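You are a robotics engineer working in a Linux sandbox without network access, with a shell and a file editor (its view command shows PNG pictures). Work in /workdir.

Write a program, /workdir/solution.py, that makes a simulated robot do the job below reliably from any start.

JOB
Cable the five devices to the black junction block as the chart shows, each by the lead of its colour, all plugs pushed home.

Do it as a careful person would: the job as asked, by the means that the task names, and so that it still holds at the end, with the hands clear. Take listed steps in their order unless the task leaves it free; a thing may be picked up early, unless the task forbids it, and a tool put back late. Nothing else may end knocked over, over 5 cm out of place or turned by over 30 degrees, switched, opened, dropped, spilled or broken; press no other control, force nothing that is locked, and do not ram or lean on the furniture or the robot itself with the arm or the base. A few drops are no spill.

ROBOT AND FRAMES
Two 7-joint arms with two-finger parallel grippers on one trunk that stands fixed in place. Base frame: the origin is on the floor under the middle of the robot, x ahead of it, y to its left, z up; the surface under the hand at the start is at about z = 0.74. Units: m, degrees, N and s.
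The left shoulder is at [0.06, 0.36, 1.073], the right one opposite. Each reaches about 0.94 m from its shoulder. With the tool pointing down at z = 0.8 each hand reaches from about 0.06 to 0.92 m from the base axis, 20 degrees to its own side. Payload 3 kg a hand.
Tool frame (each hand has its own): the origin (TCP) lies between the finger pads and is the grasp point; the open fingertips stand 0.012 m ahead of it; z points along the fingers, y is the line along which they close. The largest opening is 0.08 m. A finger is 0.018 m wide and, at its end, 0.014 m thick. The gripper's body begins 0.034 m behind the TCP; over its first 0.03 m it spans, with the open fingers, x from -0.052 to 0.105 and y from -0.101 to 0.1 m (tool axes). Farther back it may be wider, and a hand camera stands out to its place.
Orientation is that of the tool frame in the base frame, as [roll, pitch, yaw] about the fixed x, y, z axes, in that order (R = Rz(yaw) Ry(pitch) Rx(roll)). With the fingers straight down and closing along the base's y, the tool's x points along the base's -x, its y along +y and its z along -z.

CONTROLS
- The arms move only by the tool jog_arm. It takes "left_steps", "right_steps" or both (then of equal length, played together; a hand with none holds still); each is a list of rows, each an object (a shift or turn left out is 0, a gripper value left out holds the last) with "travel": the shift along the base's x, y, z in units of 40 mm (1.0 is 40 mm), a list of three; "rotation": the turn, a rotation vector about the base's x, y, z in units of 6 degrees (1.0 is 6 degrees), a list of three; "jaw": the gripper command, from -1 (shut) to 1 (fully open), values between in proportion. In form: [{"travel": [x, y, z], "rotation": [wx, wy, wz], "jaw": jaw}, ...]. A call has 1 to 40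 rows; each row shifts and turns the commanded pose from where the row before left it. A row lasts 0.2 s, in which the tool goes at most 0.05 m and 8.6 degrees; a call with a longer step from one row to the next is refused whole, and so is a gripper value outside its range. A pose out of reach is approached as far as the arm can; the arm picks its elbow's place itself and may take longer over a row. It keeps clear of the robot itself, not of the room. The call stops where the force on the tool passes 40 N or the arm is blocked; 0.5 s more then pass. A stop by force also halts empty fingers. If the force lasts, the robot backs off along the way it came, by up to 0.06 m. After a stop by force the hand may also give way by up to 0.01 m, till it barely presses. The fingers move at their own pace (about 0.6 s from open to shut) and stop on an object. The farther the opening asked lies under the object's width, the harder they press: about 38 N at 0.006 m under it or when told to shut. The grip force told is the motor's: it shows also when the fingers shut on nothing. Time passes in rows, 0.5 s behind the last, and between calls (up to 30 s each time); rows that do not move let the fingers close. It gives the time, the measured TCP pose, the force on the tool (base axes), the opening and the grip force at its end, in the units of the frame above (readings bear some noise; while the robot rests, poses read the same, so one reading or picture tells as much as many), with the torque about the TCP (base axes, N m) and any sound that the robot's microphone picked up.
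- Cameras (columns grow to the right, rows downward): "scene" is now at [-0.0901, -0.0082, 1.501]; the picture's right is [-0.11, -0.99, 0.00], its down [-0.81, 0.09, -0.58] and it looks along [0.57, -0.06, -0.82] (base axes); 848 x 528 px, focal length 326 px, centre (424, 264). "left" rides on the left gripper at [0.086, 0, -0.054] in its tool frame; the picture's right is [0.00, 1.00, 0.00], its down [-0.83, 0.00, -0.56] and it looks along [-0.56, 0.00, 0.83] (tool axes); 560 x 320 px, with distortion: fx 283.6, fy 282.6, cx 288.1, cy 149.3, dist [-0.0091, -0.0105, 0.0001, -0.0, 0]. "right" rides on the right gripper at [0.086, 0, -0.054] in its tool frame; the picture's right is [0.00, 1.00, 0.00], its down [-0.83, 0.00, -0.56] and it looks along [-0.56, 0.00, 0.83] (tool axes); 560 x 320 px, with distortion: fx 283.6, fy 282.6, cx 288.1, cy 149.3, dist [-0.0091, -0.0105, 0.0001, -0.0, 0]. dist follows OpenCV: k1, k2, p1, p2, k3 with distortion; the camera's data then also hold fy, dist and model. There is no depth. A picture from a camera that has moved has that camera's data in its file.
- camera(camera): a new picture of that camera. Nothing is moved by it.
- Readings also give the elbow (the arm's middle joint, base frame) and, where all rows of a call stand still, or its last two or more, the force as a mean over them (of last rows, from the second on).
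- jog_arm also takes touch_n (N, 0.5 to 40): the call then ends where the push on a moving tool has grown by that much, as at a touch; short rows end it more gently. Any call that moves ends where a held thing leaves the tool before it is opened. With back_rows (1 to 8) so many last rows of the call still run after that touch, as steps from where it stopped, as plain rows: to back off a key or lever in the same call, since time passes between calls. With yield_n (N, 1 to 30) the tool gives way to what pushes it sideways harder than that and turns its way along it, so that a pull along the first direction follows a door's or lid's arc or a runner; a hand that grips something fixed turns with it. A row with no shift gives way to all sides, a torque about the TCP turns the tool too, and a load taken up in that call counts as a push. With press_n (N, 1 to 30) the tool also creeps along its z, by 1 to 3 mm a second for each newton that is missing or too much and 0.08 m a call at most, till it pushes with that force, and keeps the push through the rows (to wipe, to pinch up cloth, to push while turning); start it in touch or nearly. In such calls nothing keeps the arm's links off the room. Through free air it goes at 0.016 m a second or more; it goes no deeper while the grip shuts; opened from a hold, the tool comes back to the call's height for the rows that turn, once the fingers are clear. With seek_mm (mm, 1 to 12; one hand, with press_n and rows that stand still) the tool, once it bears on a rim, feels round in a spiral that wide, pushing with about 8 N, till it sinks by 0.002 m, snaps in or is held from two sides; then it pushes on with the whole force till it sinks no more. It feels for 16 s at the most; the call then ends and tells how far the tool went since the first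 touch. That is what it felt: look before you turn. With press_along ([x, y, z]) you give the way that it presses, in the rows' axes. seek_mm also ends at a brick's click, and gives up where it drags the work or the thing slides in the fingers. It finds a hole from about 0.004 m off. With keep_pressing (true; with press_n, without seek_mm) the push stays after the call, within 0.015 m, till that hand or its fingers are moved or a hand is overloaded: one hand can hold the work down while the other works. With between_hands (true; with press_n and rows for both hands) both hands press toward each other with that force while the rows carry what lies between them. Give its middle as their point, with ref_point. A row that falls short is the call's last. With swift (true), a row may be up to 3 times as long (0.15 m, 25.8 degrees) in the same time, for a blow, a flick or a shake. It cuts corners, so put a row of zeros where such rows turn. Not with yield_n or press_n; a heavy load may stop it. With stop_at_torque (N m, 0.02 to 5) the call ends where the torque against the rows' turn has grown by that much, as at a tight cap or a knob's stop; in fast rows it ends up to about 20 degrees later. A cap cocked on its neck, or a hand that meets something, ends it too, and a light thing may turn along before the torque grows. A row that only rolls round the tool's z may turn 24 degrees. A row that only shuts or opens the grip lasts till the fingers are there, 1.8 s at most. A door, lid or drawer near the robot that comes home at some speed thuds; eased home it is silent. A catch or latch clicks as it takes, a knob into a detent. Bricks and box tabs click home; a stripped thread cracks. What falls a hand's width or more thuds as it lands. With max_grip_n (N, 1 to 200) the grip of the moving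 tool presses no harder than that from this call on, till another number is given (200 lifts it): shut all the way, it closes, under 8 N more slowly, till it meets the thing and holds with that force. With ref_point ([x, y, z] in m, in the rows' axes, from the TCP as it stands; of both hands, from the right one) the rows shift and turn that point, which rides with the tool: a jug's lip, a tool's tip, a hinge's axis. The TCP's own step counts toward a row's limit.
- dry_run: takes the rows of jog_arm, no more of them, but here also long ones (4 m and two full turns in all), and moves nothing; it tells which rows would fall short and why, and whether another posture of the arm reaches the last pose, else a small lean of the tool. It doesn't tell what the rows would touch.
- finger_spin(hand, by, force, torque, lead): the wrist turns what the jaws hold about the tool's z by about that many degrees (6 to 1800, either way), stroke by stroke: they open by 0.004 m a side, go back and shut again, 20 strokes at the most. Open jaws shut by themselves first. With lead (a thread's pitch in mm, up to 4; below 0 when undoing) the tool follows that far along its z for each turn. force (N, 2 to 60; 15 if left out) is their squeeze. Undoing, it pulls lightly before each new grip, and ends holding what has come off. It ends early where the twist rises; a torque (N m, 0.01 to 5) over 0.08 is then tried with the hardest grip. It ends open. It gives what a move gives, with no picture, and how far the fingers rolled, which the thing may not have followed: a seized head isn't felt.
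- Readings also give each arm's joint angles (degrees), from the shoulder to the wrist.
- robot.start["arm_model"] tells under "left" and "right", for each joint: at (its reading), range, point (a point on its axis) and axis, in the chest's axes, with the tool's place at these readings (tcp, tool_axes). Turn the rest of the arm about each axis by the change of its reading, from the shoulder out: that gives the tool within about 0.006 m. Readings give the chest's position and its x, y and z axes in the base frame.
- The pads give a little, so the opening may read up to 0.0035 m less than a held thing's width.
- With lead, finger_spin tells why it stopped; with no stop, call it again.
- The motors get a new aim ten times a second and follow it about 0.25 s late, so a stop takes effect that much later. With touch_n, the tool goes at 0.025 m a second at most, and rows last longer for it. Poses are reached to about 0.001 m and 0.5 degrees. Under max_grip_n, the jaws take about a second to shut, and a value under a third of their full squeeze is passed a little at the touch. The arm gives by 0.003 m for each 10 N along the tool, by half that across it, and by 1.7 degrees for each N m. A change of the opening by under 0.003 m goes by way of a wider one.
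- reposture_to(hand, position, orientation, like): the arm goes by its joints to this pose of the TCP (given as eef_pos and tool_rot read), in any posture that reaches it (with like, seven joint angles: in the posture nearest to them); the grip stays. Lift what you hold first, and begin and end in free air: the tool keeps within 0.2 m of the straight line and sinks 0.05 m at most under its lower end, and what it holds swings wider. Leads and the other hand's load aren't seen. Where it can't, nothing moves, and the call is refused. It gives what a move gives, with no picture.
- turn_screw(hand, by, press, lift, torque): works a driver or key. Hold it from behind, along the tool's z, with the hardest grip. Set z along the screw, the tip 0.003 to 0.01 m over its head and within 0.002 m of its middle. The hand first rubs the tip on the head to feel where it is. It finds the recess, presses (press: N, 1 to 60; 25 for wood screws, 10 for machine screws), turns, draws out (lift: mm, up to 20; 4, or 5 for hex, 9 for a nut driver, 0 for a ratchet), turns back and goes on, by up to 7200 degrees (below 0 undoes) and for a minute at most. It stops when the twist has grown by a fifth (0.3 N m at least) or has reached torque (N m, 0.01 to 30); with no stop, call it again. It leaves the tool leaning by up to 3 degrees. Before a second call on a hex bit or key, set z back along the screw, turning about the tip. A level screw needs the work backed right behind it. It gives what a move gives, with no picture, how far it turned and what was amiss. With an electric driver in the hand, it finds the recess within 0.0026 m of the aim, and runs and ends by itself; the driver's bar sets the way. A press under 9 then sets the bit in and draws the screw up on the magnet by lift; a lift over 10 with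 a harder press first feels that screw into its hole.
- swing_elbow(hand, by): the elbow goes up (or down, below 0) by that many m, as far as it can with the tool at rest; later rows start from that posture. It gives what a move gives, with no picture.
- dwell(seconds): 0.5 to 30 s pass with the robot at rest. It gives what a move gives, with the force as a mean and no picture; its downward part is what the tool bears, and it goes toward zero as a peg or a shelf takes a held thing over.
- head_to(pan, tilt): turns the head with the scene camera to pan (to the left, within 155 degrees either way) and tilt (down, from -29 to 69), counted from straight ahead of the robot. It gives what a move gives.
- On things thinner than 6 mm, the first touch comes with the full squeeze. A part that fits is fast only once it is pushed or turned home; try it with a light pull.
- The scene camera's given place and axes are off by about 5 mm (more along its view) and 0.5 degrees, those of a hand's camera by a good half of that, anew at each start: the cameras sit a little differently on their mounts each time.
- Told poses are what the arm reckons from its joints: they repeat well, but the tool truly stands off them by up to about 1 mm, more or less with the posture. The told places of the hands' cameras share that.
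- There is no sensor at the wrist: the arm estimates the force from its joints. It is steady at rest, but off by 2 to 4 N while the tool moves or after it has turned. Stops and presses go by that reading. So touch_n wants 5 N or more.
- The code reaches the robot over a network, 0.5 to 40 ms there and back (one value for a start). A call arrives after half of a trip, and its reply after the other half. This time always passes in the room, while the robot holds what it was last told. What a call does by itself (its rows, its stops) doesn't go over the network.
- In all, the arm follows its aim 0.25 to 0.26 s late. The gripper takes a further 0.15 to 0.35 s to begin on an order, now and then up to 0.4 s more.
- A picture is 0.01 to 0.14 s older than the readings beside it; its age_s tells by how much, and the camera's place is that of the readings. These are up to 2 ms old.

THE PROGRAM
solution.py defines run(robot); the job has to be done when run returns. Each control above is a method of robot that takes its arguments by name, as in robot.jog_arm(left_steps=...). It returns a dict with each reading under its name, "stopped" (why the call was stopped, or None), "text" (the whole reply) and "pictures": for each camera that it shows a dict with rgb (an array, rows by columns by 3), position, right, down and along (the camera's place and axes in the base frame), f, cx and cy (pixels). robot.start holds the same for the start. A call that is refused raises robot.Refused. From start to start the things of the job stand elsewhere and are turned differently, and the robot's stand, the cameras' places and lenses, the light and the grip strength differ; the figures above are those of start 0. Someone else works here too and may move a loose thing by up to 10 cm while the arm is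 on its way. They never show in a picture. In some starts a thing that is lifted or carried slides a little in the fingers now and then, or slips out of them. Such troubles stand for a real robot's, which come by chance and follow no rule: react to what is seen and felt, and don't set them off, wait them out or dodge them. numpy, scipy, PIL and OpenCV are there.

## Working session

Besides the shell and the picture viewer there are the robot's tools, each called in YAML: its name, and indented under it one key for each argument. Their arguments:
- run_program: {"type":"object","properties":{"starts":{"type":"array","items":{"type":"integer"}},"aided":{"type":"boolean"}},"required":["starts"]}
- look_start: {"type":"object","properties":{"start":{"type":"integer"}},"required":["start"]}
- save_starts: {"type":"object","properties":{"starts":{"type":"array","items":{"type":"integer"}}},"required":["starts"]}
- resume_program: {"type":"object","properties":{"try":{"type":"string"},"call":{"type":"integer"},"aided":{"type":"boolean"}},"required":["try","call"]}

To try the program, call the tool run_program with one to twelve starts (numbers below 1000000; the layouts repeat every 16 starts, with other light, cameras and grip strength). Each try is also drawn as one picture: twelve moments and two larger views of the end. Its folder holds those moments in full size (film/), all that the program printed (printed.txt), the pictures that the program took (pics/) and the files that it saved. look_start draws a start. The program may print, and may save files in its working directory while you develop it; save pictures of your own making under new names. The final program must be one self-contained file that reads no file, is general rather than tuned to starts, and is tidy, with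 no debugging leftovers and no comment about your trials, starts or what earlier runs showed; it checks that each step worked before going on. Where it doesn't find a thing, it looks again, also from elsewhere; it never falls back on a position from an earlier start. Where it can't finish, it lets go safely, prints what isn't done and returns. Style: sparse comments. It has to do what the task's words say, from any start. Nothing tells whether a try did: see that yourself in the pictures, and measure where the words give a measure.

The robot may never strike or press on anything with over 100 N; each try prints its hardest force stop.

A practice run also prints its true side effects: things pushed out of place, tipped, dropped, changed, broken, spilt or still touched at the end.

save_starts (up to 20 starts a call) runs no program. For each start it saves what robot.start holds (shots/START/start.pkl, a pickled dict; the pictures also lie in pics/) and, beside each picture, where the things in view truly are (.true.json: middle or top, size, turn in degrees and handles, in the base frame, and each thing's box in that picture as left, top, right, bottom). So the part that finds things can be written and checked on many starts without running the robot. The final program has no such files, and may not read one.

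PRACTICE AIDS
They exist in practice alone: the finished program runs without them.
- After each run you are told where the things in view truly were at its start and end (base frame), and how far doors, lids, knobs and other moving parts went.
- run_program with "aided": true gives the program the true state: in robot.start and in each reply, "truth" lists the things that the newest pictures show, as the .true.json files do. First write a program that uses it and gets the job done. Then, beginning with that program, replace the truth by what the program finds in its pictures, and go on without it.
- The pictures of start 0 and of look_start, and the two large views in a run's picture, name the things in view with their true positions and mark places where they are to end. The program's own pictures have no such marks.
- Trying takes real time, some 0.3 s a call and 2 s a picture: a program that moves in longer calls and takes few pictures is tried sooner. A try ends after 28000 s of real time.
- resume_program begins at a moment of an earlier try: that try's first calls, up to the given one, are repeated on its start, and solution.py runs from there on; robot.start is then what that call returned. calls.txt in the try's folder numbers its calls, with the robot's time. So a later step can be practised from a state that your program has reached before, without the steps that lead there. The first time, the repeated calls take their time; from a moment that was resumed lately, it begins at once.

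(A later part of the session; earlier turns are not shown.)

View /workdir/tmp/a.png

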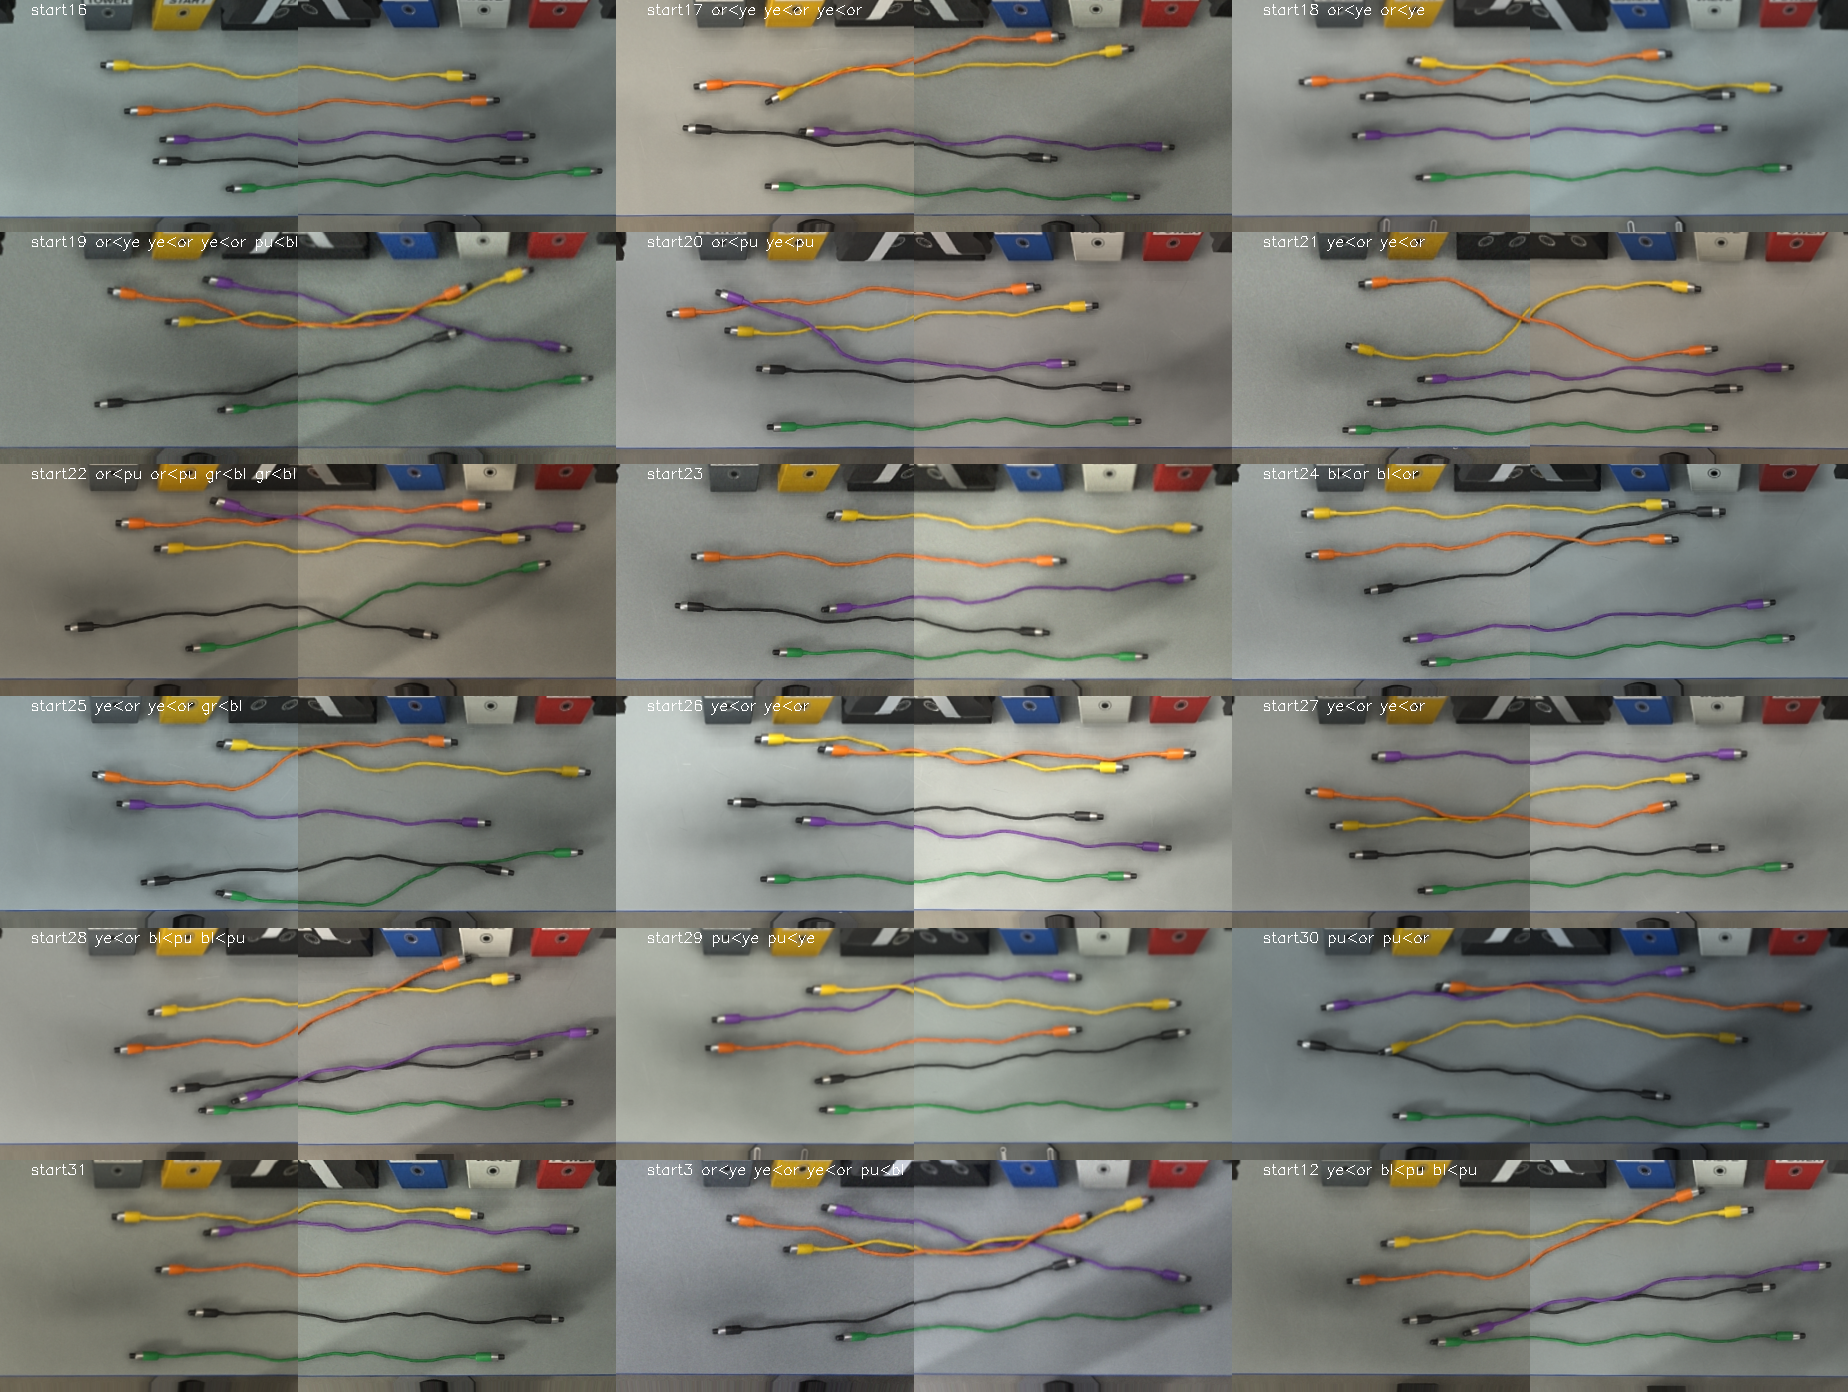

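```bash
cd /workdir; wc -l src/*.py; cat build.sh; cat src/d_job.py
```

```text
   84 src/a_geom.py
   76 src/b_chart.py
   34 src/b_mount.py
  159 src/b_plugs.py
  114 src/b_row.py
  130 src/b_zgrasp.py
   86 src/c_arms.py
  536 src/d_job.py
 1219 total
#!/bin/bash
cd /workdir
cat src/*.py > solution.py
if [ "$1" != final ]; then cat devtail.py >> solution.py; fi
python -m py_compile solution.py && wc -l solution.py


EASY_JOINTS = (0.0, 0.0, 0.0, 125.0, 0.0, 60.0, 0.0)
OPEN = 0.08
LANE = (0.05, 0.58)


class Pick:
    """A plug to take with one hand: to push it into its socket or, if the grasp doesn't allow that, to lay it on a spot."""

    def __init__(self, hand, plug, socket, grasp, spot=None, lift=0.022):
        self.hand, self.plug, self.socket, self.grasp, self.spot, self.lift = hand, plug, socket, grasp, spot, lift


class Job:
    def __init__(self, robot):
        self.arms = Arms(robot)
        self.mount = {hand: np.zeros(3) for hand in HANDS}
        self.row, self.sockets, self.ends = None, [], {}
        self.benches, self.loose = {}, []
        self.scan_shift = 0.0
        self.setbacks = collections.Counter()

    def look(self, hand):
        return correct(self.arms.look(hand), self.mount[hand])

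    def clear(self, pos, rot, opening):
        return not collides(pos, rot, opening, self.row, self.sockets)

    def near_hand(self, pos):
        return "left" if self.row.side(pos) > 0 else "right"

    def mate(self, socket):
        return next(s for s in self.ends[socket.colour] if s is not socket)

    @staticmethod
    def parked(hand):
        return np.array([0.42, 0.6 * SIDE[hand], 1.08]), tool_rot(0, 0), OPEN

    def raised(self, hand, height=0.1):
        pos, rot = self.arms.aim[hand]
        back = np.clip(0.06 - self.row.depth(pos), 0, 0.2 * height)
        return pos + max(TABLE + height - pos[2], 0) * UP - back * self.row.ahead, rot

    def withdraw(self, variant=0):
        """Both hands up to where they overlook the bench, in an easy posture."""
        depth, side, z = ((0.19, 0.3, 1.055), (0.16, 0.2, 1.02), (0.21, 0.42, 1.08))[variant % 3]
        poses = {hand: (self.row.at(depth, side * SIDE[hand], z), tool_rot(0, -15), OPEN) for hand in HANDS}
        self.arms.move({hand: [self.raised(hand), poses[hand]] for hand in HANDS})
        for hand in HANDS:
            if not self.arms.is_at(hand, poses[hand], 0.02) or np.abs(self.arms.joints(hand) - EASY_JOINTS).max() > 90:
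                if self.arms.pose(hand)[0][2] < 1.0:
                    self.arms.move({hand: [self.raised(hand, 0.28)]})
                self.arms.reposture(hand, poses[hand], EASY_JOINTS)
        if min(map(self.arms.width, HANDS)) < OPEN - 0.003:
            self.arms.move({hand: [OPEN] for hand in HANDS})

    def scan_row(self):
        views = {hand: [] for hand in HANDS}
        for sides in ((0.32, 0.0), (0.16, -0.16), (0.0, -0.32)):
            self.arms.move({hand: [(self.rough_row.at(0.065, side + self.scan_shift, TABLE + 0.13), tool_rot(self.rough_row.yaw, 13), OPEN)]
                            for hand, side in zip(HANDS, sides)})
            for hand in HANDS:
                views[hand].append(self.arms.look(hand))
        return views

    def measure_sockets(self):
        views = self.scan_row()
        for hand in HANDS:
            self.mount[hand] = mount_error(views[hand] + [View(self.arms.robot.start["pictures"][hand])])
            for view in views[hand]:
                correct(view, self.mount[hand])
        rows = fit_row(views, self.row)
        sockets = find_sockets(views, rows) if rows else []
        if sorted(s.on_block for s in sockets) != [False] * 5 + [True] * 5:
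            return False
        self.row, self.sockets = rows["left"], sockets
        return True

    def learn_chart(self, scene):
        height, width = scene.rgb.shape[:2]
        upper = scene.rgb[:height // 2 + 20, width // 5:-width // 5]
        self.ends = read_chart(cv2.resize(upper, None, fx=1.5, fy=1.5, interpolation=cv2.INTER_CUBIC), self.sockets)
        for hand, depth, side in (("left", 0.13, 0.03), ("right", 0.13, -0.1), ("left", 0.08, 0.15)):
            if not self.ends:
                self.withdraw()
                self.arms.move({hand: [(self.row.at(depth, side, 1.17), tool_rot(0, 32))], OTHER[hand]: [self.parked(OTHER[hand])]})
                self.ends = read_chart(cv2.rotate(self.look(hand).rgb, cv2.ROTATE_180), self.sockets)
        for colour, pair in (self.ends or {}).items():
            for socket in pair:
                socket.colour = colour
        return bool(self.ends)

    def learn_layout(self):
        for pan, tilt, self.scan_shift in ((0, 48, 0.0), (10, 44, 0.025), (-10, 52, -0.025)):
            self.arms.move({hand: [self.parked(hand)] for hand in HANDS})
            self.arms.note(self.arms.call("head_to", pan=pan, tilt=tilt))
            scene = self.arms.look("scene")
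            self.row = self.rough_row = find_block(scene)
            if self.row:
                if self.measure_sockets() and self.learn_chart(scene):
                    return True
                self.withdraw()
        return False

    def is_loose(self, plug):
        return not any(s.home and s.colour == plug.colour and self.row.depth(plug.pos) < 0.025
                       and abs(self.row.side(plug.pos) - s.side) < 0.04 and abs(plug.way @ self.row.left) < 0.6 for s in self.sockets)

    def survey(self, variant):
        """Finds the loose plugs. Returns the colours of which it sees more than there should be."""
        self.withdraw(variant)
        self.benches = {hand: Bench(self.look(hand), self.row, (0, 0.31), sides) for hand, sides in zip(HANDS, ((-0.09, 0.63), (-0.68, 0.09)))}
        found = [p for p in distinct([p for bench in self.benches.values() for p in bench.plugs()]) if self.is_loose(p)]
        self.loose, surplus = [], []
        for colour, pair in self.ends.items():
            same = [p for p in found if p.colour == colour and p.score > 0.55]
            wanted = sum(not s.home for s in pair)
            self.loose += same[:wanted]
            if any(p.score > 0.68 for p in same[wanted:]):
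                surplus.append(colour)
        return surplus

    def twin(self, plug):
        return next((p for p in self.loose if p.colour == plug.colour and p is not plug), None)

    def socket_for(self, plug):
        free = sorted((s for s in self.ends[plug.colour] if not s.home), key=lambda s: s.side)
        leftward = plug.pos - self.twin(plug).pos if self.twin(plug) else plug.way
        return free[-1] if leftward @ self.row.left > 0 else free[0]

    def bench_of(self, plug):
        return self.benches[self.near_hand(plug.pos)]

    def failures(self, socket):
        return sum(self.setbacks[socket, kind] for kind in Grasp.WIDTHS)

    def is_stuck(self, plug):
        """Whether it lies along the devices, too close to them to be taken."""
        return (self.row.depth(plug.pos) < 0.06 and abs(plug.way @ self.row.ahead) < 0.6
                and (self.failures(self.socket_for(plug)) > 1.6 or not self.options(plug, self.socket_for(plug), self.bench_of(plug), self.loose)))

    def lane(self, pair, depths, start, end):
        """The one of these depths that suits a lead best from side `start` to `end`, and how much room it leaves."""
        bench = self.benches["left" if end > 0 else "right"]
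        lanes = grid(self.row.at(0, 0, TABLE + RADIUS), -self.row.ahead, self.row.left, depths, np.linspace(start, end, 100))
        room = bench.read(bench.room(pair), lanes).min(1)
        best = np.argmin(np.abs(depths - depths[0]) + 1.5 * np.maximum(0.05 - room, 0) + 10 * np.maximum(0.022 - room, 0))
        return depths[best], room[best]

    def freeing_spot(self, plug):
        """Where to draw a plug so that the lead's other end comes away from the devices, if it has to."""
        twin = self.twin(plug)
        if not twin or self.setbacks[plug.colour, "drawn"] > 2 or not self.is_stuck(twin):
            return None
        way = np.sign((plug.pos - twin.pos) @ self.row.left)
        side = np.clip(self.row.side(plug.pos) + 0.12 * way, -LANE[1], LANE[1])
        depth = self.lane((plug, twin), np.append(0.18, np.arange(0.13, 0.24, 0.005)), side - 0.03 * way, side + 0.03 * way)[0]
        return Plug(plug.colour, self.row.at(depth, side, TABLE + RADIUS), self.row.yaw + 90 * way)

    def choose_lead(self):
        """Picks for both hands that carry a lead to a lane of its own on its device's side; upper leads go first.

        Leads that are plugged in from where they lie would hook together and end up taut.
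        """
        pairs = {p.colour: (p, self.twin(p)) for p in self.loose if self.twin(p) and self.row.side(p.pos) > self.row.side(self.twin(p).pos)}
        covers = {colour: {self.bench_of(p).cover(p, 0.6) for p in pair} - {None} for colour, pair in pairs.items()}
        choices = []
        for colour, pair in pairs.items():
            way = np.sign(self.ends[colour][0].side)
            sides = sorted(way * np.array(LANE), reverse=True)
            in_place = all(abs(self.row.side(p.pos) - side) < 0.06 and 0.11 < self.row.depth(p.pos) < 0.285 for p, side in zip(pair, sides))
            if self.setbacks[colour, "lane"] < 3 and (not in_place or any(colour in upper for upper in covers.values())):
                depth, room = self.lane(pair, np.append(0.245, np.arange(0.125, 0.272, 0.005)), way * (LANE[0] - 0.03), way * LANE[1])
                spots = [Plug(colour, self.row.at(depth, side, TABLE + RADIUS), self.row.yaw + turn) for side, turn in zip(sides, (90, -90))]
                cost = 3 * len(covers[colour]) + 60 * max(0.022 - room, 0) + 0.5 * self.setbacks[colour, "lane"]
                choices.append((cost - sum(self.row.depth(p.pos) for p in pair), pair, spots))
        for _, pair, spots in sorted(choices, key=lambda c: c[0]):
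            if any(self.freeing_spot(plug) for plug in pair):
                return None
            picks = [self.first_in_reach(Pick(hand, plug, self.socket_for(plug), grasp, spot, 0.075)
                                         for grasp in self.options(plug, self.socket_for(plug), self.bench_of(plug), self.loose, False))
                     for hand, plug, spot in zip(HANDS, pair, spots)]
            if all(picks):
                self.setbacks[pair[0].colour, "lane"] += 0.5
                return sorted(picks, key=lambda pick: -pick.grasp.cost)
        return None

    def order_cost(self, plug, socket):
        """Each lead gets one end plugged in, the nearest first, and at last the loops are closed."""
        depth, mate, twin = self.row.depth(plug.pos), self.mate(socket), self.twin(plug)
        if depth < 0.055:
            return 4 * depth - 0.6
        low, high = sorted((socket.side, mate.side if mate.home else socket.side))
        if mate.home:
            cost = 4 + max(abs(low), abs(high))
        else:
            block, device = (plug, twin or plug) if socket.on_block else (twin or plug, plug)
            # Folding a long way back pushes the free end ahead, which near the edge could send it over.
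            risky = twin is not None and self.row.depth(device.pos) > 0.2 and np.linalg.norm(device.pos - self.ends[plug.colour][1].pos) < 0.415
            cost = 10 * self.row.depth(block.pos) + (0.5 if socket.on_block != risky else 3.5)
        for other in self.loose:
            if other.colour != plug.colour and low - 0.06 < self.row.side(other.pos) < high + 0.06:
                cost += np.interp(self.row.depth(other.pos), (0.12, 0.2, 0.26) if mate.home else (0.08, 0.13, 0.17), (3, 2, 0))
        return cost

    def options(self, plug, socket, bench, others, final=True):
        """The best grasp of each sort, cheapest first."""
        around = Surroundings(bench, plug, [p for p in others if p is not plug])
        best = {}
        for grasp in sorted((*side_grasps(plug, around), *end_grasps(plug, around), *corner_grasps(plug, around)), key=lambda g: g.cost):
            grasp.cost += 0.8 * self.setbacks[socket, grasp.kind]
            if (final or not grasp.final) and grasp.cost < 7 and self.clear(*grasp.pose(), grasp.opening):
                best.setdefault((grasp.kind, round(grasp.lean / 22), round(wrap(grasp.yaw - plug.yaw) / 100)), grasp)
        return sorted(best.values(), key=lambda g: g.cost)

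    def hover(self, plug, grasp):
        poses = [(plug.pos + 0.112 * UP - back * heading(grasp.yaw), tool_rot(grasp.yaw, lean), OPEN)
                 for back, lean in ((0.0, min(grasp.lean, 4)), (0.03, 8), (0.05, 14), (0.07, 20))]
        return next((pose for pose in poses if self.clear(*pose)), poses[-1])

    def seat(self, hand, socket, reach, rise, lean):
        """The hand's pose when a plug is home whose tip lies `reach` ahead of the TCP and `rise` under it."""
        return socket.place[hand] - (reach - NOSE_IN) * self.row.ahead + rise * UP, tool_rot(self.row.yaw, lean)

    def carry_path(self, pick):
        grasp, offset = pick.grasp, pick.grasp.pos - pick.plug.pos
        pos, rot = self.seat(pick.hand, pick.socket, TIP - offset @ pick.plug.way, offset[2], grasp.lean)
        path = [grasp.pose(0.045)]
        if abs(grasp.yaw) > 120:
            path.append((path[0][0], tool_rot(np.sign(grasp.yaw) * 90, grasp.lean)))
        return path + [(pos - back * self.row.ahead + up * UP, rot) for back, up in ((0.075, 0.032), (0.035, 0.008), (0.019, 0), (0, 0))]

    def free_spot(self, plug, socket):
        """A place nearby where the plug would lie clear of the other leads, and that few of them bar."""
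        bench = self.bench_of(plug)
        around = Surroundings(bench, plug, [p for p in self.loose if np.linalg.norm(p.pos - plug.pos) > 0.012])
        taken = (around.height > 0) & (cv2.dilate(bench.shares[plug.colour], disc(5)) < 0.3)
        room = cv2.distanceTransform((~taken & bench.seen).astype(np.uint8), cv2.DIST_L2, 3) / 1000
        spots = bench.points[::6, ::6]
        shift, depth, side = spots - plug.pos, self.row.depth(spots), self.row.side(spots)
        barred = cv2.blur(taken.astype(np.float32), (7, 7))
        crossed = np.mean([bench.read(barred, plug.pos + part * shift) for part in np.linspace(0.1, 1, 20)], 0)
        base = (4 + 40 * crossed) * np.linalg.norm(shift, axis=2) + 4 * np.maximum(-shift @ plug.way, 0)
        base += 10 * np.maximum(depth - 0.2, 0) + 20 * np.maximum(0.37 - spots[..., 0], 0)
        base += 50 * np.maximum(np.abs(side) - 0.52, 0)
        if self.mate(socket).home:
            base += 100 * np.maximum(np.hypot(depth - 0.03, side - self.mate(socket).side) - 0.45, 0)
        best = np.inf, None
        for turn in (0, -20, 20, -40, 40):
            way = heading(plug.yaw + turn)
            lack = np.max([need - bench.read(room, spots + along * way) for along, need in ((-0.03, 0.012), (-0.003, 0.034), (0.025, 0.016))], 0)
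            cost = base + 40 * np.maximum(lack, 0) + 100 * np.maximum(lack - 0.015, 0) + abs(turn) / 100 + 3 * max(-way @ self.row.ahead, 0)
            cost += 100 * np.maximum(np.interp(way @ self.row.ahead, (0.5, 0.95), (0.13, 0.085)) - depth, 0)
< truncated lines 270-287 >
...st pick whose whole way the arm can follow, including the way back out."""
        for pick in picks:
            if not pick.grasp:
                return pick
            path = self.carry_path(pick) if pick.grasp.final else self.shift_path(pick)
            if self.reaches(pick.hand, [self.hover(pick.plug, pick.grasp), pick.grasp.pose(), *path, (path[-1][0] + 0.035 * UP, path[-1][1])]):
                return pick
        return None

    def order(self):
        """Each loose plug's place in the order. Where leads cross, the upper one goes first, or it would be carried along."""
        costs = {plug: self.order_cost(plug, self.socket_for(plug)) for plug in self.loose}
        order = dict(costs)
        for plug in self.loose:
            colour = costs[plug] > 0 and self.bench_of(plug).cover(plug, 0.2)
            for upper in self.loose:
                if upper.colour == colour and np.linalg.norm(upper.pos - plug.pos) < 0.2:
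                    order[upper] = min(order[upper], max(costs[plug] - 0.5, 0))
                    order[plug] += 1
        return order

    def choose_plug(self):
        """The next pick for one hand. One without a grasp stands for a tug at the plug's cable."""
        choices = []
        at_edge = {p.colour for p in self.loose if self.row.depth(p.pos) > 0.22 and not any(s.home for s in self.ends[p.colour])}
        for plug, order in self.order().items():
            socket, spot = self.socket_for(plug), self.freeing_spot(plug)
            # Moves that push a bight outward wait until no lead is left that it could sweep off the bench.
            wait = 10 * bool(at_edge - {plug.colour})
            for grasp, hand in itertools.product(self.options(plug, socket, self.bench_of(plug), self.loose, not spot), HANDS):
                across = max(-SIDE[hand] * ((plug.pos + socket.pos)[1] / 2 if grasp.final else plug.pos[1]), 0)
                sweeps = self.mate(socket).home if grasp.final else plug.way @ self.row.ahead > 0.6
                if across < 0.45:
                    cost = (-4 if spot else order) + wait * sweeps + 0.3 * grasp.cost + 0.4 * max(grasp.cost - 2.2, 0) + 2 * across
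                    choices.append((cost, Pick(hand, plug, socket, grasp, spot)))
            cost = max(order, 0) + wait + 2.4 + self.setbacks[socket, "tug"] - 0.25 * min(self.failures(socket), 4)
            choices.append((cost, Pick(None, plug, socket, None)))
        pick = self.first_in_reach(pick for _, pick in sorted(choices, key=lambda c: c[0]))
        if pick and pick.spot:
            self.setbacks[pick.plug.colour, "drawn"] += 0.7
        return pick and [pick]

    def close_look(self, pick):
        """Finds the plug again from just above it, and settles the grasp."""
        plug, planned = pick.plug, pick.grasp
        if not self.arms.is_at(pick.hand, self.hover(plug, planned), 0.02):
            return None
        depth, side = self.row.depth(plug.pos), self.row.side(plug.pos)
        bench = Bench(self.look(pick.hand), self.row, (depth - 0.08, depth + 0.08), (side - 0.08, side + 0.08))
        seen = [p for p in distinct(bench.plugs() + [bench.fit(plug.colour, plug.pos)]) if self.is_loose(p)]
        same = [p for p in seen if p.colour == plug.colour and np.linalg.norm(p.pos - plug.pos) < 0.025 and p.way @ plug.way > 0.9]
        grasps = self.options(same[0], pick.socket, bench, [p for p in seen if p.score > 0.6], not pick.spot) if same else []
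        return self.first_in_reach(Pick(pick.hand, same[0], pick.socket, grasp, pick.spot, pick.lift) for grasp in grasps
                                   if abs(wrap(grasp.yaw - planned.yaw)) < 45 and grasp.cost < planned.cost + 2.5)

    def take(self, hand, grasp):
        """Comes down, shuts the fingers and checks the width. Lets go again if it is wrong."""
        move = self.arms.move
        for _ in range(2):
            if move({hand: [(*grasp.pose(0.06), grasp.opening), grasp.pose(0.02)] if self.arms.width(hand) > grasp.opening + 0.004 else [grasp.pose(0.02)]}):
                break
        else:
            return False
        self.lower(hand, grasp.pose())
        if not self.arms.is_at(hand, grasp.pose(), 0.0065):
            return False
        for _ in range(2):
            grasp.pos = self.arms.pose(hand)[0]
            any(move({hand: [0.0]}, max_grip_n=12 if grasp.kind in ("ends", "corners") else 200) for _ in range(3))
            grasp.width = self.arms.width(hand)
            if grasp.holds(grasp.width):
                return True
            move({hand: [grasp.opening]})
            if grasp.kind != "ends":
                break
            self.lower(hand, grasp.pose(0.0015 if grasp.width > 0.04 else -0.0025))
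        return False

    def lower(self, hand, pose):
        for touch in (6, 9):
            self.arms.move({hand: [pose]}, step=0.008, touch_n=touch)
            if self.arms.is_at(hand, pose, 0.003):
                break

    def put_down(self, grasps, paths):
        """Takes each hand along its path and lets go. True if all was still held when it came down."""
        holding = lambda hand: self.arms.width(hand) > 0.7 * Grasp.WIDTHS[grasps[hand].kind][0]
        if all(map(holding, paths)) and not self.arms.move({hand: path[:-1] for hand, path in paths.items()}, step=0.03):
            if all(map(holding, paths)) and "left the tool" in str(self.arms.now["stopped"]):
                self.arms.move({hand: [0.0] + path[-3:-1] for hand, path in paths.items()}, step=0.03)
        held = [hand for hand in paths if holding(hand)]
        for hand in held:
            pos, rot = self.arms.aim[hand]
            self.lower(hand, (np.append(pos[:2], paths[hand][-1][0][2]), rot))
        self.arms.move({hand: [grasp.opening] for hand, grasp in grasps.items()})
        return len(held) == len(paths)

    def push_home(self, hand, seat):
        """Pushes the held plug in, feeling for the hole if need be. True once its catch has snapped."""
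        pos, rot = seat
        ahead, sounds = self.row.ahead, self.arms.sounds
        snaps = sounds["snap"]
        home = lambda: sounds["snap"] > snaps and (pos - self.arms.pose(hand)[0]) @ ahead < 0.007
        self.arms.move({hand: [(pos + 0.008 * ahead, rot)]}, step=0.003, touch_n=20)
        for spiral in (6, 10):
            if home() or self.arms.width(hand) < 0.009:
                break
            pops = sounds["pop"]
            self.arms.move({hand: [(pos - 0.015 * ahead, rot)]}, step=0.01)
            snaps, sounds["pop"] = sounds["snap"], pops
            self.arms.note(self.arms.call("jog_arm", **{hand + "_steps": [{}] * 5}, press_n=18, seek_mm=spiral, press_along=list(ahead)))
        return home()

    def finish(self, pick, seat):
        """Pushes the plug home and lets go; if that fails, lays it down for another grasp."""
        hand, socket = pick.hand, pick.socket
        socket.home = seat is not None and self.push_home(hand, seat)
        socket.doubtful = False
        if socket.home:
            self.arms.move({hand: [0.03]})
        elif self.arms.width(hand) > 0.009:
            pos, rot = self.arms.aim[hand]
            depth = self.row.depth(pos)
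            out = [(pos - max(back - depth, 0) * self.row.ahead + up * UP, rot) for back, up in ((0.05, 0), (0.11, max(TABLE + 0.08 - pos[2], 0)))]
            self.put_down({hand: pick.grasp}, {hand: out + self.shift_path(pick)[1:]})
        return socket.home

    def grip(self, planned):
        """Gets hold of all the plugs or of none. Returns the picks as they were taken."""
        hovers = {pick.hand: self.hover(pick.plug, pick.grasp) for pick in planned}
        self.arms.move({hand: [hovers.get(hand, self.parked(hand))] for hand in HANDS})
        picks = []
        for plan in planned:
            pick = self.close_look(plan)
            if not pick or not self.take(pick.hand, pick.grasp):
                grasp = (pick or plan).grasp
                self.setbacks[plan.socket, grasp.kind] += 1
                self.setbacks[plan.socket, "side"] += grasp.final and grasp.width is not None
                for taken in picks:
                    self.arms.move({taken.hand: [taken.grasp.opening]})
                return []
            picks.append(pick)
        return picks

    def attempt(self, planned):
        if not planned[0].grasp:
            return self.tug(planned[0].socket)
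        picks = self.grip(planned)
        if picks and picks[0].grasp.final:
            pick, path = picks[0], self.carry_path(picks[0])
            carried = self.arms.move({pick.hand: path[:-1]}) and pick.grasp.holds(self.arms.width(pick.hand))
            self.setbacks[pick.socket, "final"] += 0.4 * (not self.finish(pick, path[-1] if carried else None))
        elif picks:
            done = self.put_down({pick.hand: pick.grasp for pick in picks}, {pick.hand: self.shift_path(pick) for pick in picks})
            for pick in picks:
                for socket in self.ends[pick.plug.colour] * done:
                    self.forgive(socket)
                self.setbacks[pick.socket, pick.grasp.kind] += 0.3 if done else 0.7

    def forgive(self, socket):
        """Grasps that failed deserve another try once the plug lies elsewhere."""
        for kind in Grasp.WIDTHS:
            self.setbacks[socket, kind] *= 0.6

    def tug(self, socket):
        """Draws a lead out by its cable when its plug can't be seen or taken."""
        mate = self.mate(socket)
        self.setbacks[socket, "tug"] += 0.7
        plug = next((p for p in self.loose if p.colour == socket.colour and self.socket_for(p) is socket), None)
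        spots = [spot for hand, bench in self.benches.items() for spot in bench.cable(socket.colour) if self.near_hand(spot.pos) == hand]
        spots = [s for s in spots if not (mate.home and np.linalg.norm(s.pos - mate.pos) < 0.16)]
        if not spots:
            return
        outward = lambda spot: np.linalg.norm(spot.pos - mate.pos) if mate.home else np.sign(socket.side - mate.side) * self.row.side(spot.pos)
        end = (plug or max(spots, key=outward)).pos
        choices = []
        for spot in sorted(spots, key=lambda s: np.linalg.norm(s.pos - end))[:14]:
            around = Surroundings(self.bench_of(spot), spot, self.loose)
            inward = spot.way * np.sign(spot.way @ (spot.pos - end) + 1e-6)
            shift = 0.04 * inward - np.clip(0.17 - self.row.depth(end), -0.11, 0.08) * self.row.ahead
            shift -= np.clip(self.row.depth(spot.pos + shift) - 0.24, 0, None) * -self.row.ahead
            tried = self.setbacks[socket, tuple(np.round(spot.pos / 0.03))]
            for grasp, hand in itertools.product(cable_grasps(spot, around), HANDS):
                across = max(-SIDE[hand] * spot.pos[1], 0)
                if self.clear(*grasp.pose(), grasp.opening) and across < 0.4:
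                    choices.append((grasp.cost + 8 * np.linalg.norm(spot.pos - end) + 3 * across + tried, hand, spot, grasp, shift))
        for _, hand, spot, grasp, shift in sorted(choices, key=lambda c: c[0])[:60]:
            path = [grasp.pose(0.015)] + [(grasp.pos + shift + up * UP, grasp.rot) for up in (0.015, 0.008, 0.002)]
            if self.clear(*path[-1], grasp.opening) and self.reaches(hand, [grasp.pose(0.1), grasp.pose()] + path):
                self.setbacks[socket, tuple(np.round(spot.pos / 0.03))] += 1
                self.arms.move({hand: [grasp.pose(0.1)], OTHER[hand]: [self.parked(OTHER[hand])]})
                if self.take(hand, grasp) and self.put_down({hand: grasp}, {hand: path}):
                    self.forgive(socket)
                return

    def retest(self, socket):
        """Takes a plug that may have come loose and pushes it in anew; marks its socket as open if it is gone."""
        hand = self.near_hand(socket.pos)
        pos, rot = self.seat(hand, socket, TIP + 0.004, 0.006, 20)
        grasp = Grasp("final", pos, self.row.yaw, 20, 0.03, 0)
        self.arms.move({hand: [self.raised(hand), (pos + 0.09 * UP - 0.04 * self.row.ahead, rot)], OTHER[hand]: [self.raised(OTHER[hand]), self.parked(OTHER[hand])]})
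        if self.take(hand, grasp):
            lying = Plug(socket.colour, self.row.at(0.13, socket.side, TABLE + RADIUS), self.row.yaw)
            grasp.pos = lying.pos + 0.008 * UP - 0.004 * self.row.ahead
            self.finish(Pick(hand, lying, socket, grasp), (pos, rot))
        else:
            self.setbacks[socket, "retest"] += 1
            gone = grasp.width is not None and grasp.width < 0.009
            socket.home, socket.doubtful = not gone, not gone and self.setbacks[socket, "retest"] < 3

    def check_row(self):
        """Casts doubt on every socket that looks empty from close by."""
        views = [correct(view, self.mount[hand]) for hand, own in self.scan_row().items() for view in own]
        for socket in self.sockets:
            socket.doubtful |= socket.home and socket.looks_empty(views)

    def work(self):
        sounds = self.arms.sounds
        stuck = 0
        for _ in range(90):
            surplus = self.survey(stuck)
            if sounds.pop("pop", 0):
                for socket in self.sockets:
                    socket.doubtful = socket.home
            waiting = [s for s in self.sockets if not s.home]
            if not waiting and not any(s.doubtful for s in self.sockets):
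                self.check_row()
                if not any(s.doubtful for s in self.sockets):
                    break
            doubtful = [s for s in self.sockets if s.doubtful and (s.colour in surplus or not waiting)]
            for socket in doubtful:
                self.retest(socket)
                self.withdraw()
            picks = not doubtful and (len(waiting) == len(self.sockets) and self.choose_lead() or self.choose_plug())
            stuck = 0 if picks or doubtful else stuck + 1
            if picks:
                self.attempt(picks)
            elif stuck > 8:
                break
            elif stuck > 1:
                self.tug(waiting[stuck % len(waiting)])
        self.withdraw()

    def let_go(self):
        for hand in HANDS:
            pos, rot = self.arms.aim[hand]
            if 0.001 < self.arms.width(hand) < 0.05:
                self.lower(hand, (np.append(pos[:2], TABLE + 0.025), rot))
                self.arms.move({hand: [self.arms.width(hand) + 0.016, (pos + 0.1 * UP, rot)]})


def run(robot):
    job = Job(robot)
    try:
        if job.learn_layout():
            job.work()
    except robot.Refused as refusal:
        print("A move was refused:", refusal)
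        job.let_go()
    if not job.ends:
        print("Not done: the sockets or the chart could not be made out, so no lead is plugged in.")
    for colour, pair in (job.ends or {}).items():
        for socket in pair:
            if not socket.home or socket.doubtful:
                print(f"Not done: the {colour} lead's {'block' if socket.on_block else 'device'} end.")
```

```bash
cd /workdir; cat src/c_arms.py; cat devtail.py; cat lg.sh
```

```text
class Arms:
    """Moves the hands along paths and keeps the latest readings.

    A path lists poses (position, rotation, and optionally an opening to take on the way) and bare openings.
    """

    def __init__(self, robot):
        self.robot = robot
        self.now = robot.start
        self.aim = {hand: self.pose(hand) for hand in HANDS}
        self.sounds = collections.Counter()

    def call(self, name, **arguments):
        reply = getattr(self.robot, name)(**arguments)
        self.sounds.update(sound for sound in ("snap", "pop") if sound in str(reply.get("heard")))
        return reply

    def pose(self, hand):
        rot = Rotation.from_euler("xyz", self.now[hand + "_tool_rot"], degrees=True)
        return np.array(self.now[hand + "_eef_pos"], float), rot.as_matrix()

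    def width(self, hand):
        return self.now[hand + "_width"]

    def joints(self, hand):
        return np.array(self.now[hand + "_joint angles"])

    def calls(self, paths, step):
        """The rows of the paths, in which the hands pass their waypoints together."""
        rows, at = {hand: [] for hand in paths}, dict(self.aim)
        for items in itertools.zip_longest(*paths.values()):
            poses = {hand: item if isinstance(item, tuple) else at[hand][:2] for hand, item in zip(paths, items)}
            shifts = {hand: pose[0] - at[hand][0] for hand, pose in poses.items()}
            spins = {hand: Rotation.from_matrix(pose[1] @ at[hand][1].T).as_rotvec(degrees=True) for hand, pose in poses.items()}
            n = int(max(max(np.linalg.norm(shifts[hand]) / step, np.linalg.norm(spins[hand]) / (175 * max(step, 0.02))) for hand in paths)) + 1
            for hand, item in zip(paths, items):
                row = {"travel": list(shifts[hand] / n / 0.04), "rotation": list(spins[hand] / n / 6)} if isinstance(item, tuple) else {}
                row.update({"jaw": opening / 0.04 - 1 for opening in ([item] if np.isscalar(item) else poses[hand][2:])})
                rows[hand] += [row] * n
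            at.update(poses)
        return [{hand + "_steps": own[first:first + 40] for hand, own in rows.items()} for first in range(0, max(map(len, rows.values())), 40)]

    def note(self, reply, goals=None):
        self.now = reply
        for hand in HANDS:
            pos, rot = self.pose(hand)
            goal = (goals or {}).get(hand, self.aim[hand])
            if reply["stopped"] or not self.is_at(hand, goal):
                self.aim[hand] = pos, rot
            else:
                self.aim[hand] = (pos + goal[0]) / 2, Rotation.from_matrix([rot, goal[1]]).mean().as_matrix()
        return reply

    def move(self, paths, step=0.048, **options):
        """Plays the paths together. True if every hand has arrived."""
        for steps in self.calls(paths, step):
            reply = self.call("jog_arm", **steps, **options)
            if reply["stopped"]:
                break
        goals = {hand: item for hand, path in paths.items() for item in path if not np.isscalar(item)}
        self.note(reply, goals)
        return not reply["stopped"] and all(self.is_at(hand, goal) for hand, goal in goals.items())

    def can_follow(self, paths):
        try:
            return "fall short" not in self.call("dry_run", **self.calls(paths, 0.5)[0])["text"]
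        except self.robot.Refused:
            return False

    def reposture(self, hand, pose, like):
        angles = Rotation.from_matrix(pose[1]).as_euler("xyz", degrees=True)
        try:
            self.note(self.call("reposture_to", hand=hand, position=list(pose[0]), orientation=list(angles), like=list(like)))
        except self.robot.Refused:
            return False
        self.aim[hand] = self.pose(hand)
        return self.is_at(hand, pose)

    def is_at(self, hand, goal, within=0.004):
        pos, rot = self.pose(hand)
        return np.linalg.norm(pos - goal[0]) < within and Rotation.from_matrix(rot @ goal[1].T).magnitude() < 12 * within

    def look(self, camera):
        return View(self.call("camera", camera=camera)["pictures"][camera])


import pickle as _pk, time as _time
np.set_printoptions(precision=3, suppress=True, linewidth=200)
_LOG = []
def _log(*a):
    with open('log.txt', 'a') as f: print(*a, file=f)
def _d(j, p): return 'd%.3f u%.3f' % (j.row.depth(p), j.row.side(p))
_N = [0]
def _wrap(cls, name, after):
    f = getattr(cls, name)
    def g(self, *a, **k):
        r = f(self, *a, **k); after(self, r, *a, **k); return r
    setattr(cls, name, g)
def _look(self, v, cam):
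    _N[0] += 1; _pk.dump(vars(v), open('v%03d.pkl' % _N[0], 'wb'))
_wrap(Arms, 'look', _look)
def _move(self, ok, paths, *a, **k):
    if not ok and not (k.get('touch_n') == 20 or (len(paths) == 2 and not self.now['stopped'])):
        _log('    move', list(paths), k, 'ok' if ok else 'SHORT', self.now.get('heard'), str(self.now['stopped'])[:110], [(self.pose(h)[0], self.joints(h).round()) for h in paths] if not k else '')
_wrap(Arms, 'move', _move)
_wrap(Arms, 'reposture', lambda s, r, h, *a: _log('    reposture', h, r, s.joints(h).round(), s.now['time_s']))
_wrap(Arms, 'can_follow', lambda s, r, paths: r or _log('    cannot follow', list(paths)[0], list(paths.values())[0][1][0], round(yaw_of(-list(paths.values())[0][1][1][:, 0]))))
def _sv(j, r, v):
    _log('T%.0f survey v%d' % (j.arms.now['time_s'], _N[0]), ' '.join('%s(%.0f,%.0f,%.0f|%.2f)' % (p.colour[:2], 1000 * j.row.depth(p.pos), 1000 * j.row.side(p.pos), p.yaw, p.score) for p in j.loose))
    _pk.dump((vars(j.row), j.mount, [vars(s) for s in j.sockets]), open('state%03d.pkl' % _N[0], 'wb'))
_wrap(Job, 'survey', _sv)
def _ch(j, r):
    for p in r or [None]:
        _log('  choose', p and (p.hand, p.plug.colour, _d(j, p.plug.pos), 'to %.3f' % p.socket.side, p.grasp and (p.grasp.kind, round(p.grasp.yaw), p.grasp.lean, round(float(p.grasp.cost), 2))))
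        if p and p.spot: _log('  spot', _d(j, p.spot.pos))
_wrap(Job, 'choose_plug', _ch)
_wrap(Job, 'choose_lead', lambda j, r: r and _ch(j, r))
_wrap(Job, 'close_look', lambda j, r, p: _log('  close v%d' % _N[0], r and ('off', ((r.plug.pos - p.plug.pos) * 1000).round(1), round(float(r.plug.score), 2), r.grasp.kind, r.grasp.lean, 'z%.4f' % r.grasp.pos[2], round(float(r.grasp.cost), 2))))
_wrap(Job, 'take', lambda j, r, h, g: _log('  take', r, 'w', g.width, 'z%.4f' % j.arms.pose(h)[0][2]))
_wrap(Job, 'put_down', lambda j, r, g, paths: _log('  put', r, *[_d(j, j.arms.pose(h)[0]) for h in paths]))
_wrap(Job, 'push_home', lambda j, r, h, seat: _log('  push', r, ((j.arms.pose(h)[0] - seat[0]) * 1000).round(1), 'w', j.arms.width(h), j.arms.now.get('heard'), str(j.arms.now['stopped'])[:70], j.arms.joints(h).round()))
_wrap(Job, 'learn_layout', lambda j, r: _log('layout', r, j.row and j.row.centre, {h: (m * 1000).round(1) for h, m in j.mount.items()}, j.arms.now['time_s']))
_wrap(Job, 'tug', lambda j, r, s: _log('  tugged', s.colour, '%.3f' % s.side))
_wrap(Job, 'retest', lambda j, r, s: _log('  retested', s.colour, '%.3f' % s.side, s.home, s.doubtful))
_wrap(Job, 'check_row', lambda j, r: _log('  check_row v%d' % _N[0], [s.colour for s in j.sockets if s.doubtful]))
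_wrap(Job, 'work', lambda j, r: print('time', j.arms.now['time_s'], 'home', sum(s.home for s in j.sockets), 'cpu', round(_time.process_time())))
_wrap(Arms, 'call', lambda s, r, name, **k: r.get('heard') not in (None, 'snap', []) and _log('    HEARD', r.get('heard'), name))

_PH = Job.push_home
def _push(self, hand, seat):
    steps = []; note = self.arms.note
    def spy(reply, goals=None):
        r = note(reply, goals)
        steps.append('      ~ %s F%s w%.4f %s %s' % (((self.arms.pose(hand)[0] - seat[0]) * 1000).round(1), np.round(reply[hand + '_wrist_force']), self.arms.width(hand), reply.get('heard'), str(reply['stopped'])[28:150]))
        return r
    self.arms.note = spy
    start = ((self.arms.pose(hand)[0] - seat[0]) * 1000).round(1)
    r = _PH(self, hand, seat)
    del self.arms.note
    if len(steps) > 1 and not getattr(self, '_re', 0): _log('      from', start, '\n' + '\n'.join(steps))
    return r
Job.push_home = _push
_RT = Job.retest
def _rt(self, s):
    self._re = 1; _RT(self, s); self._re = 0
Job.retest = _rt
_wrap(Arms, 'call', lambda s, r, name, **k: 'passed its limit' in str(r.get('stopped')) and _log('    FORCE', name, {a: b for a, b in k.items() if 'steps' not in a}, r['stopped'][:60], r['time_s']))
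#!/bin/bash
# lg.sh RUN : one line per action
python - "$@" <<'P'
import sys,re
for run in sys.argv[1:]:
    print('==',run); out=[]; cf=0
    for l in open(f'/workdir/runs/{run}/log.txt'):
        l=re.sub(r'\s+',' ',l.replace("'",'').replace('array','')).strip()
        m=re.match(r'T(\d+) survey v(\d+)',l)
        if m: out.append(f'\nv{m[2]}'); continue
        if l.startswith('cannot follow'): cf+=1; continue
        if l.startswith('choose'):
            m=re.match(r'choose \((\w+), (\w+), d(\S+) u(\S+), to (\S+), (.*)\)',l)
            out.append((f'[cf{cf}]' if cf else '')+(f'{m[1][0]} {m[2][:2]}({float(m[3])*1000:.0f},{float(m[4])*1000:.0f})>{float(m[5])*1000:.0f} {m[6].replace(", ",",")}' if m else 'NONE')); cf=0; continue
        if l.startswith('close'):
            if 'None' in l: out.append('CLOSE-NONE')
            else:
                m=re.search(r'\]\), ([\d.]+), (\w+), (\S+),',l); out.append(f'{m[2][0]}{m[1][1:]}')
            continue
        if l.startswith('take True') or l.startswith('reposture') and 'True' in l or l.startswith('layout True'): continue
        if l.startswith('push True'): out.append('OK'); continue
        if l.startswith('put True'): out.append('put'); continue
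        if re.match(r'move \[\w+\] \{step: 0.00[38], touch_n',l) or l.startswith('move [left, right] {} SHORT None None'): continue
        if l.startswith('~'): out.append('\n     '+l[:120]); continue
        out.append('|'+l[:125])
    print(' '.join(out))
P
```

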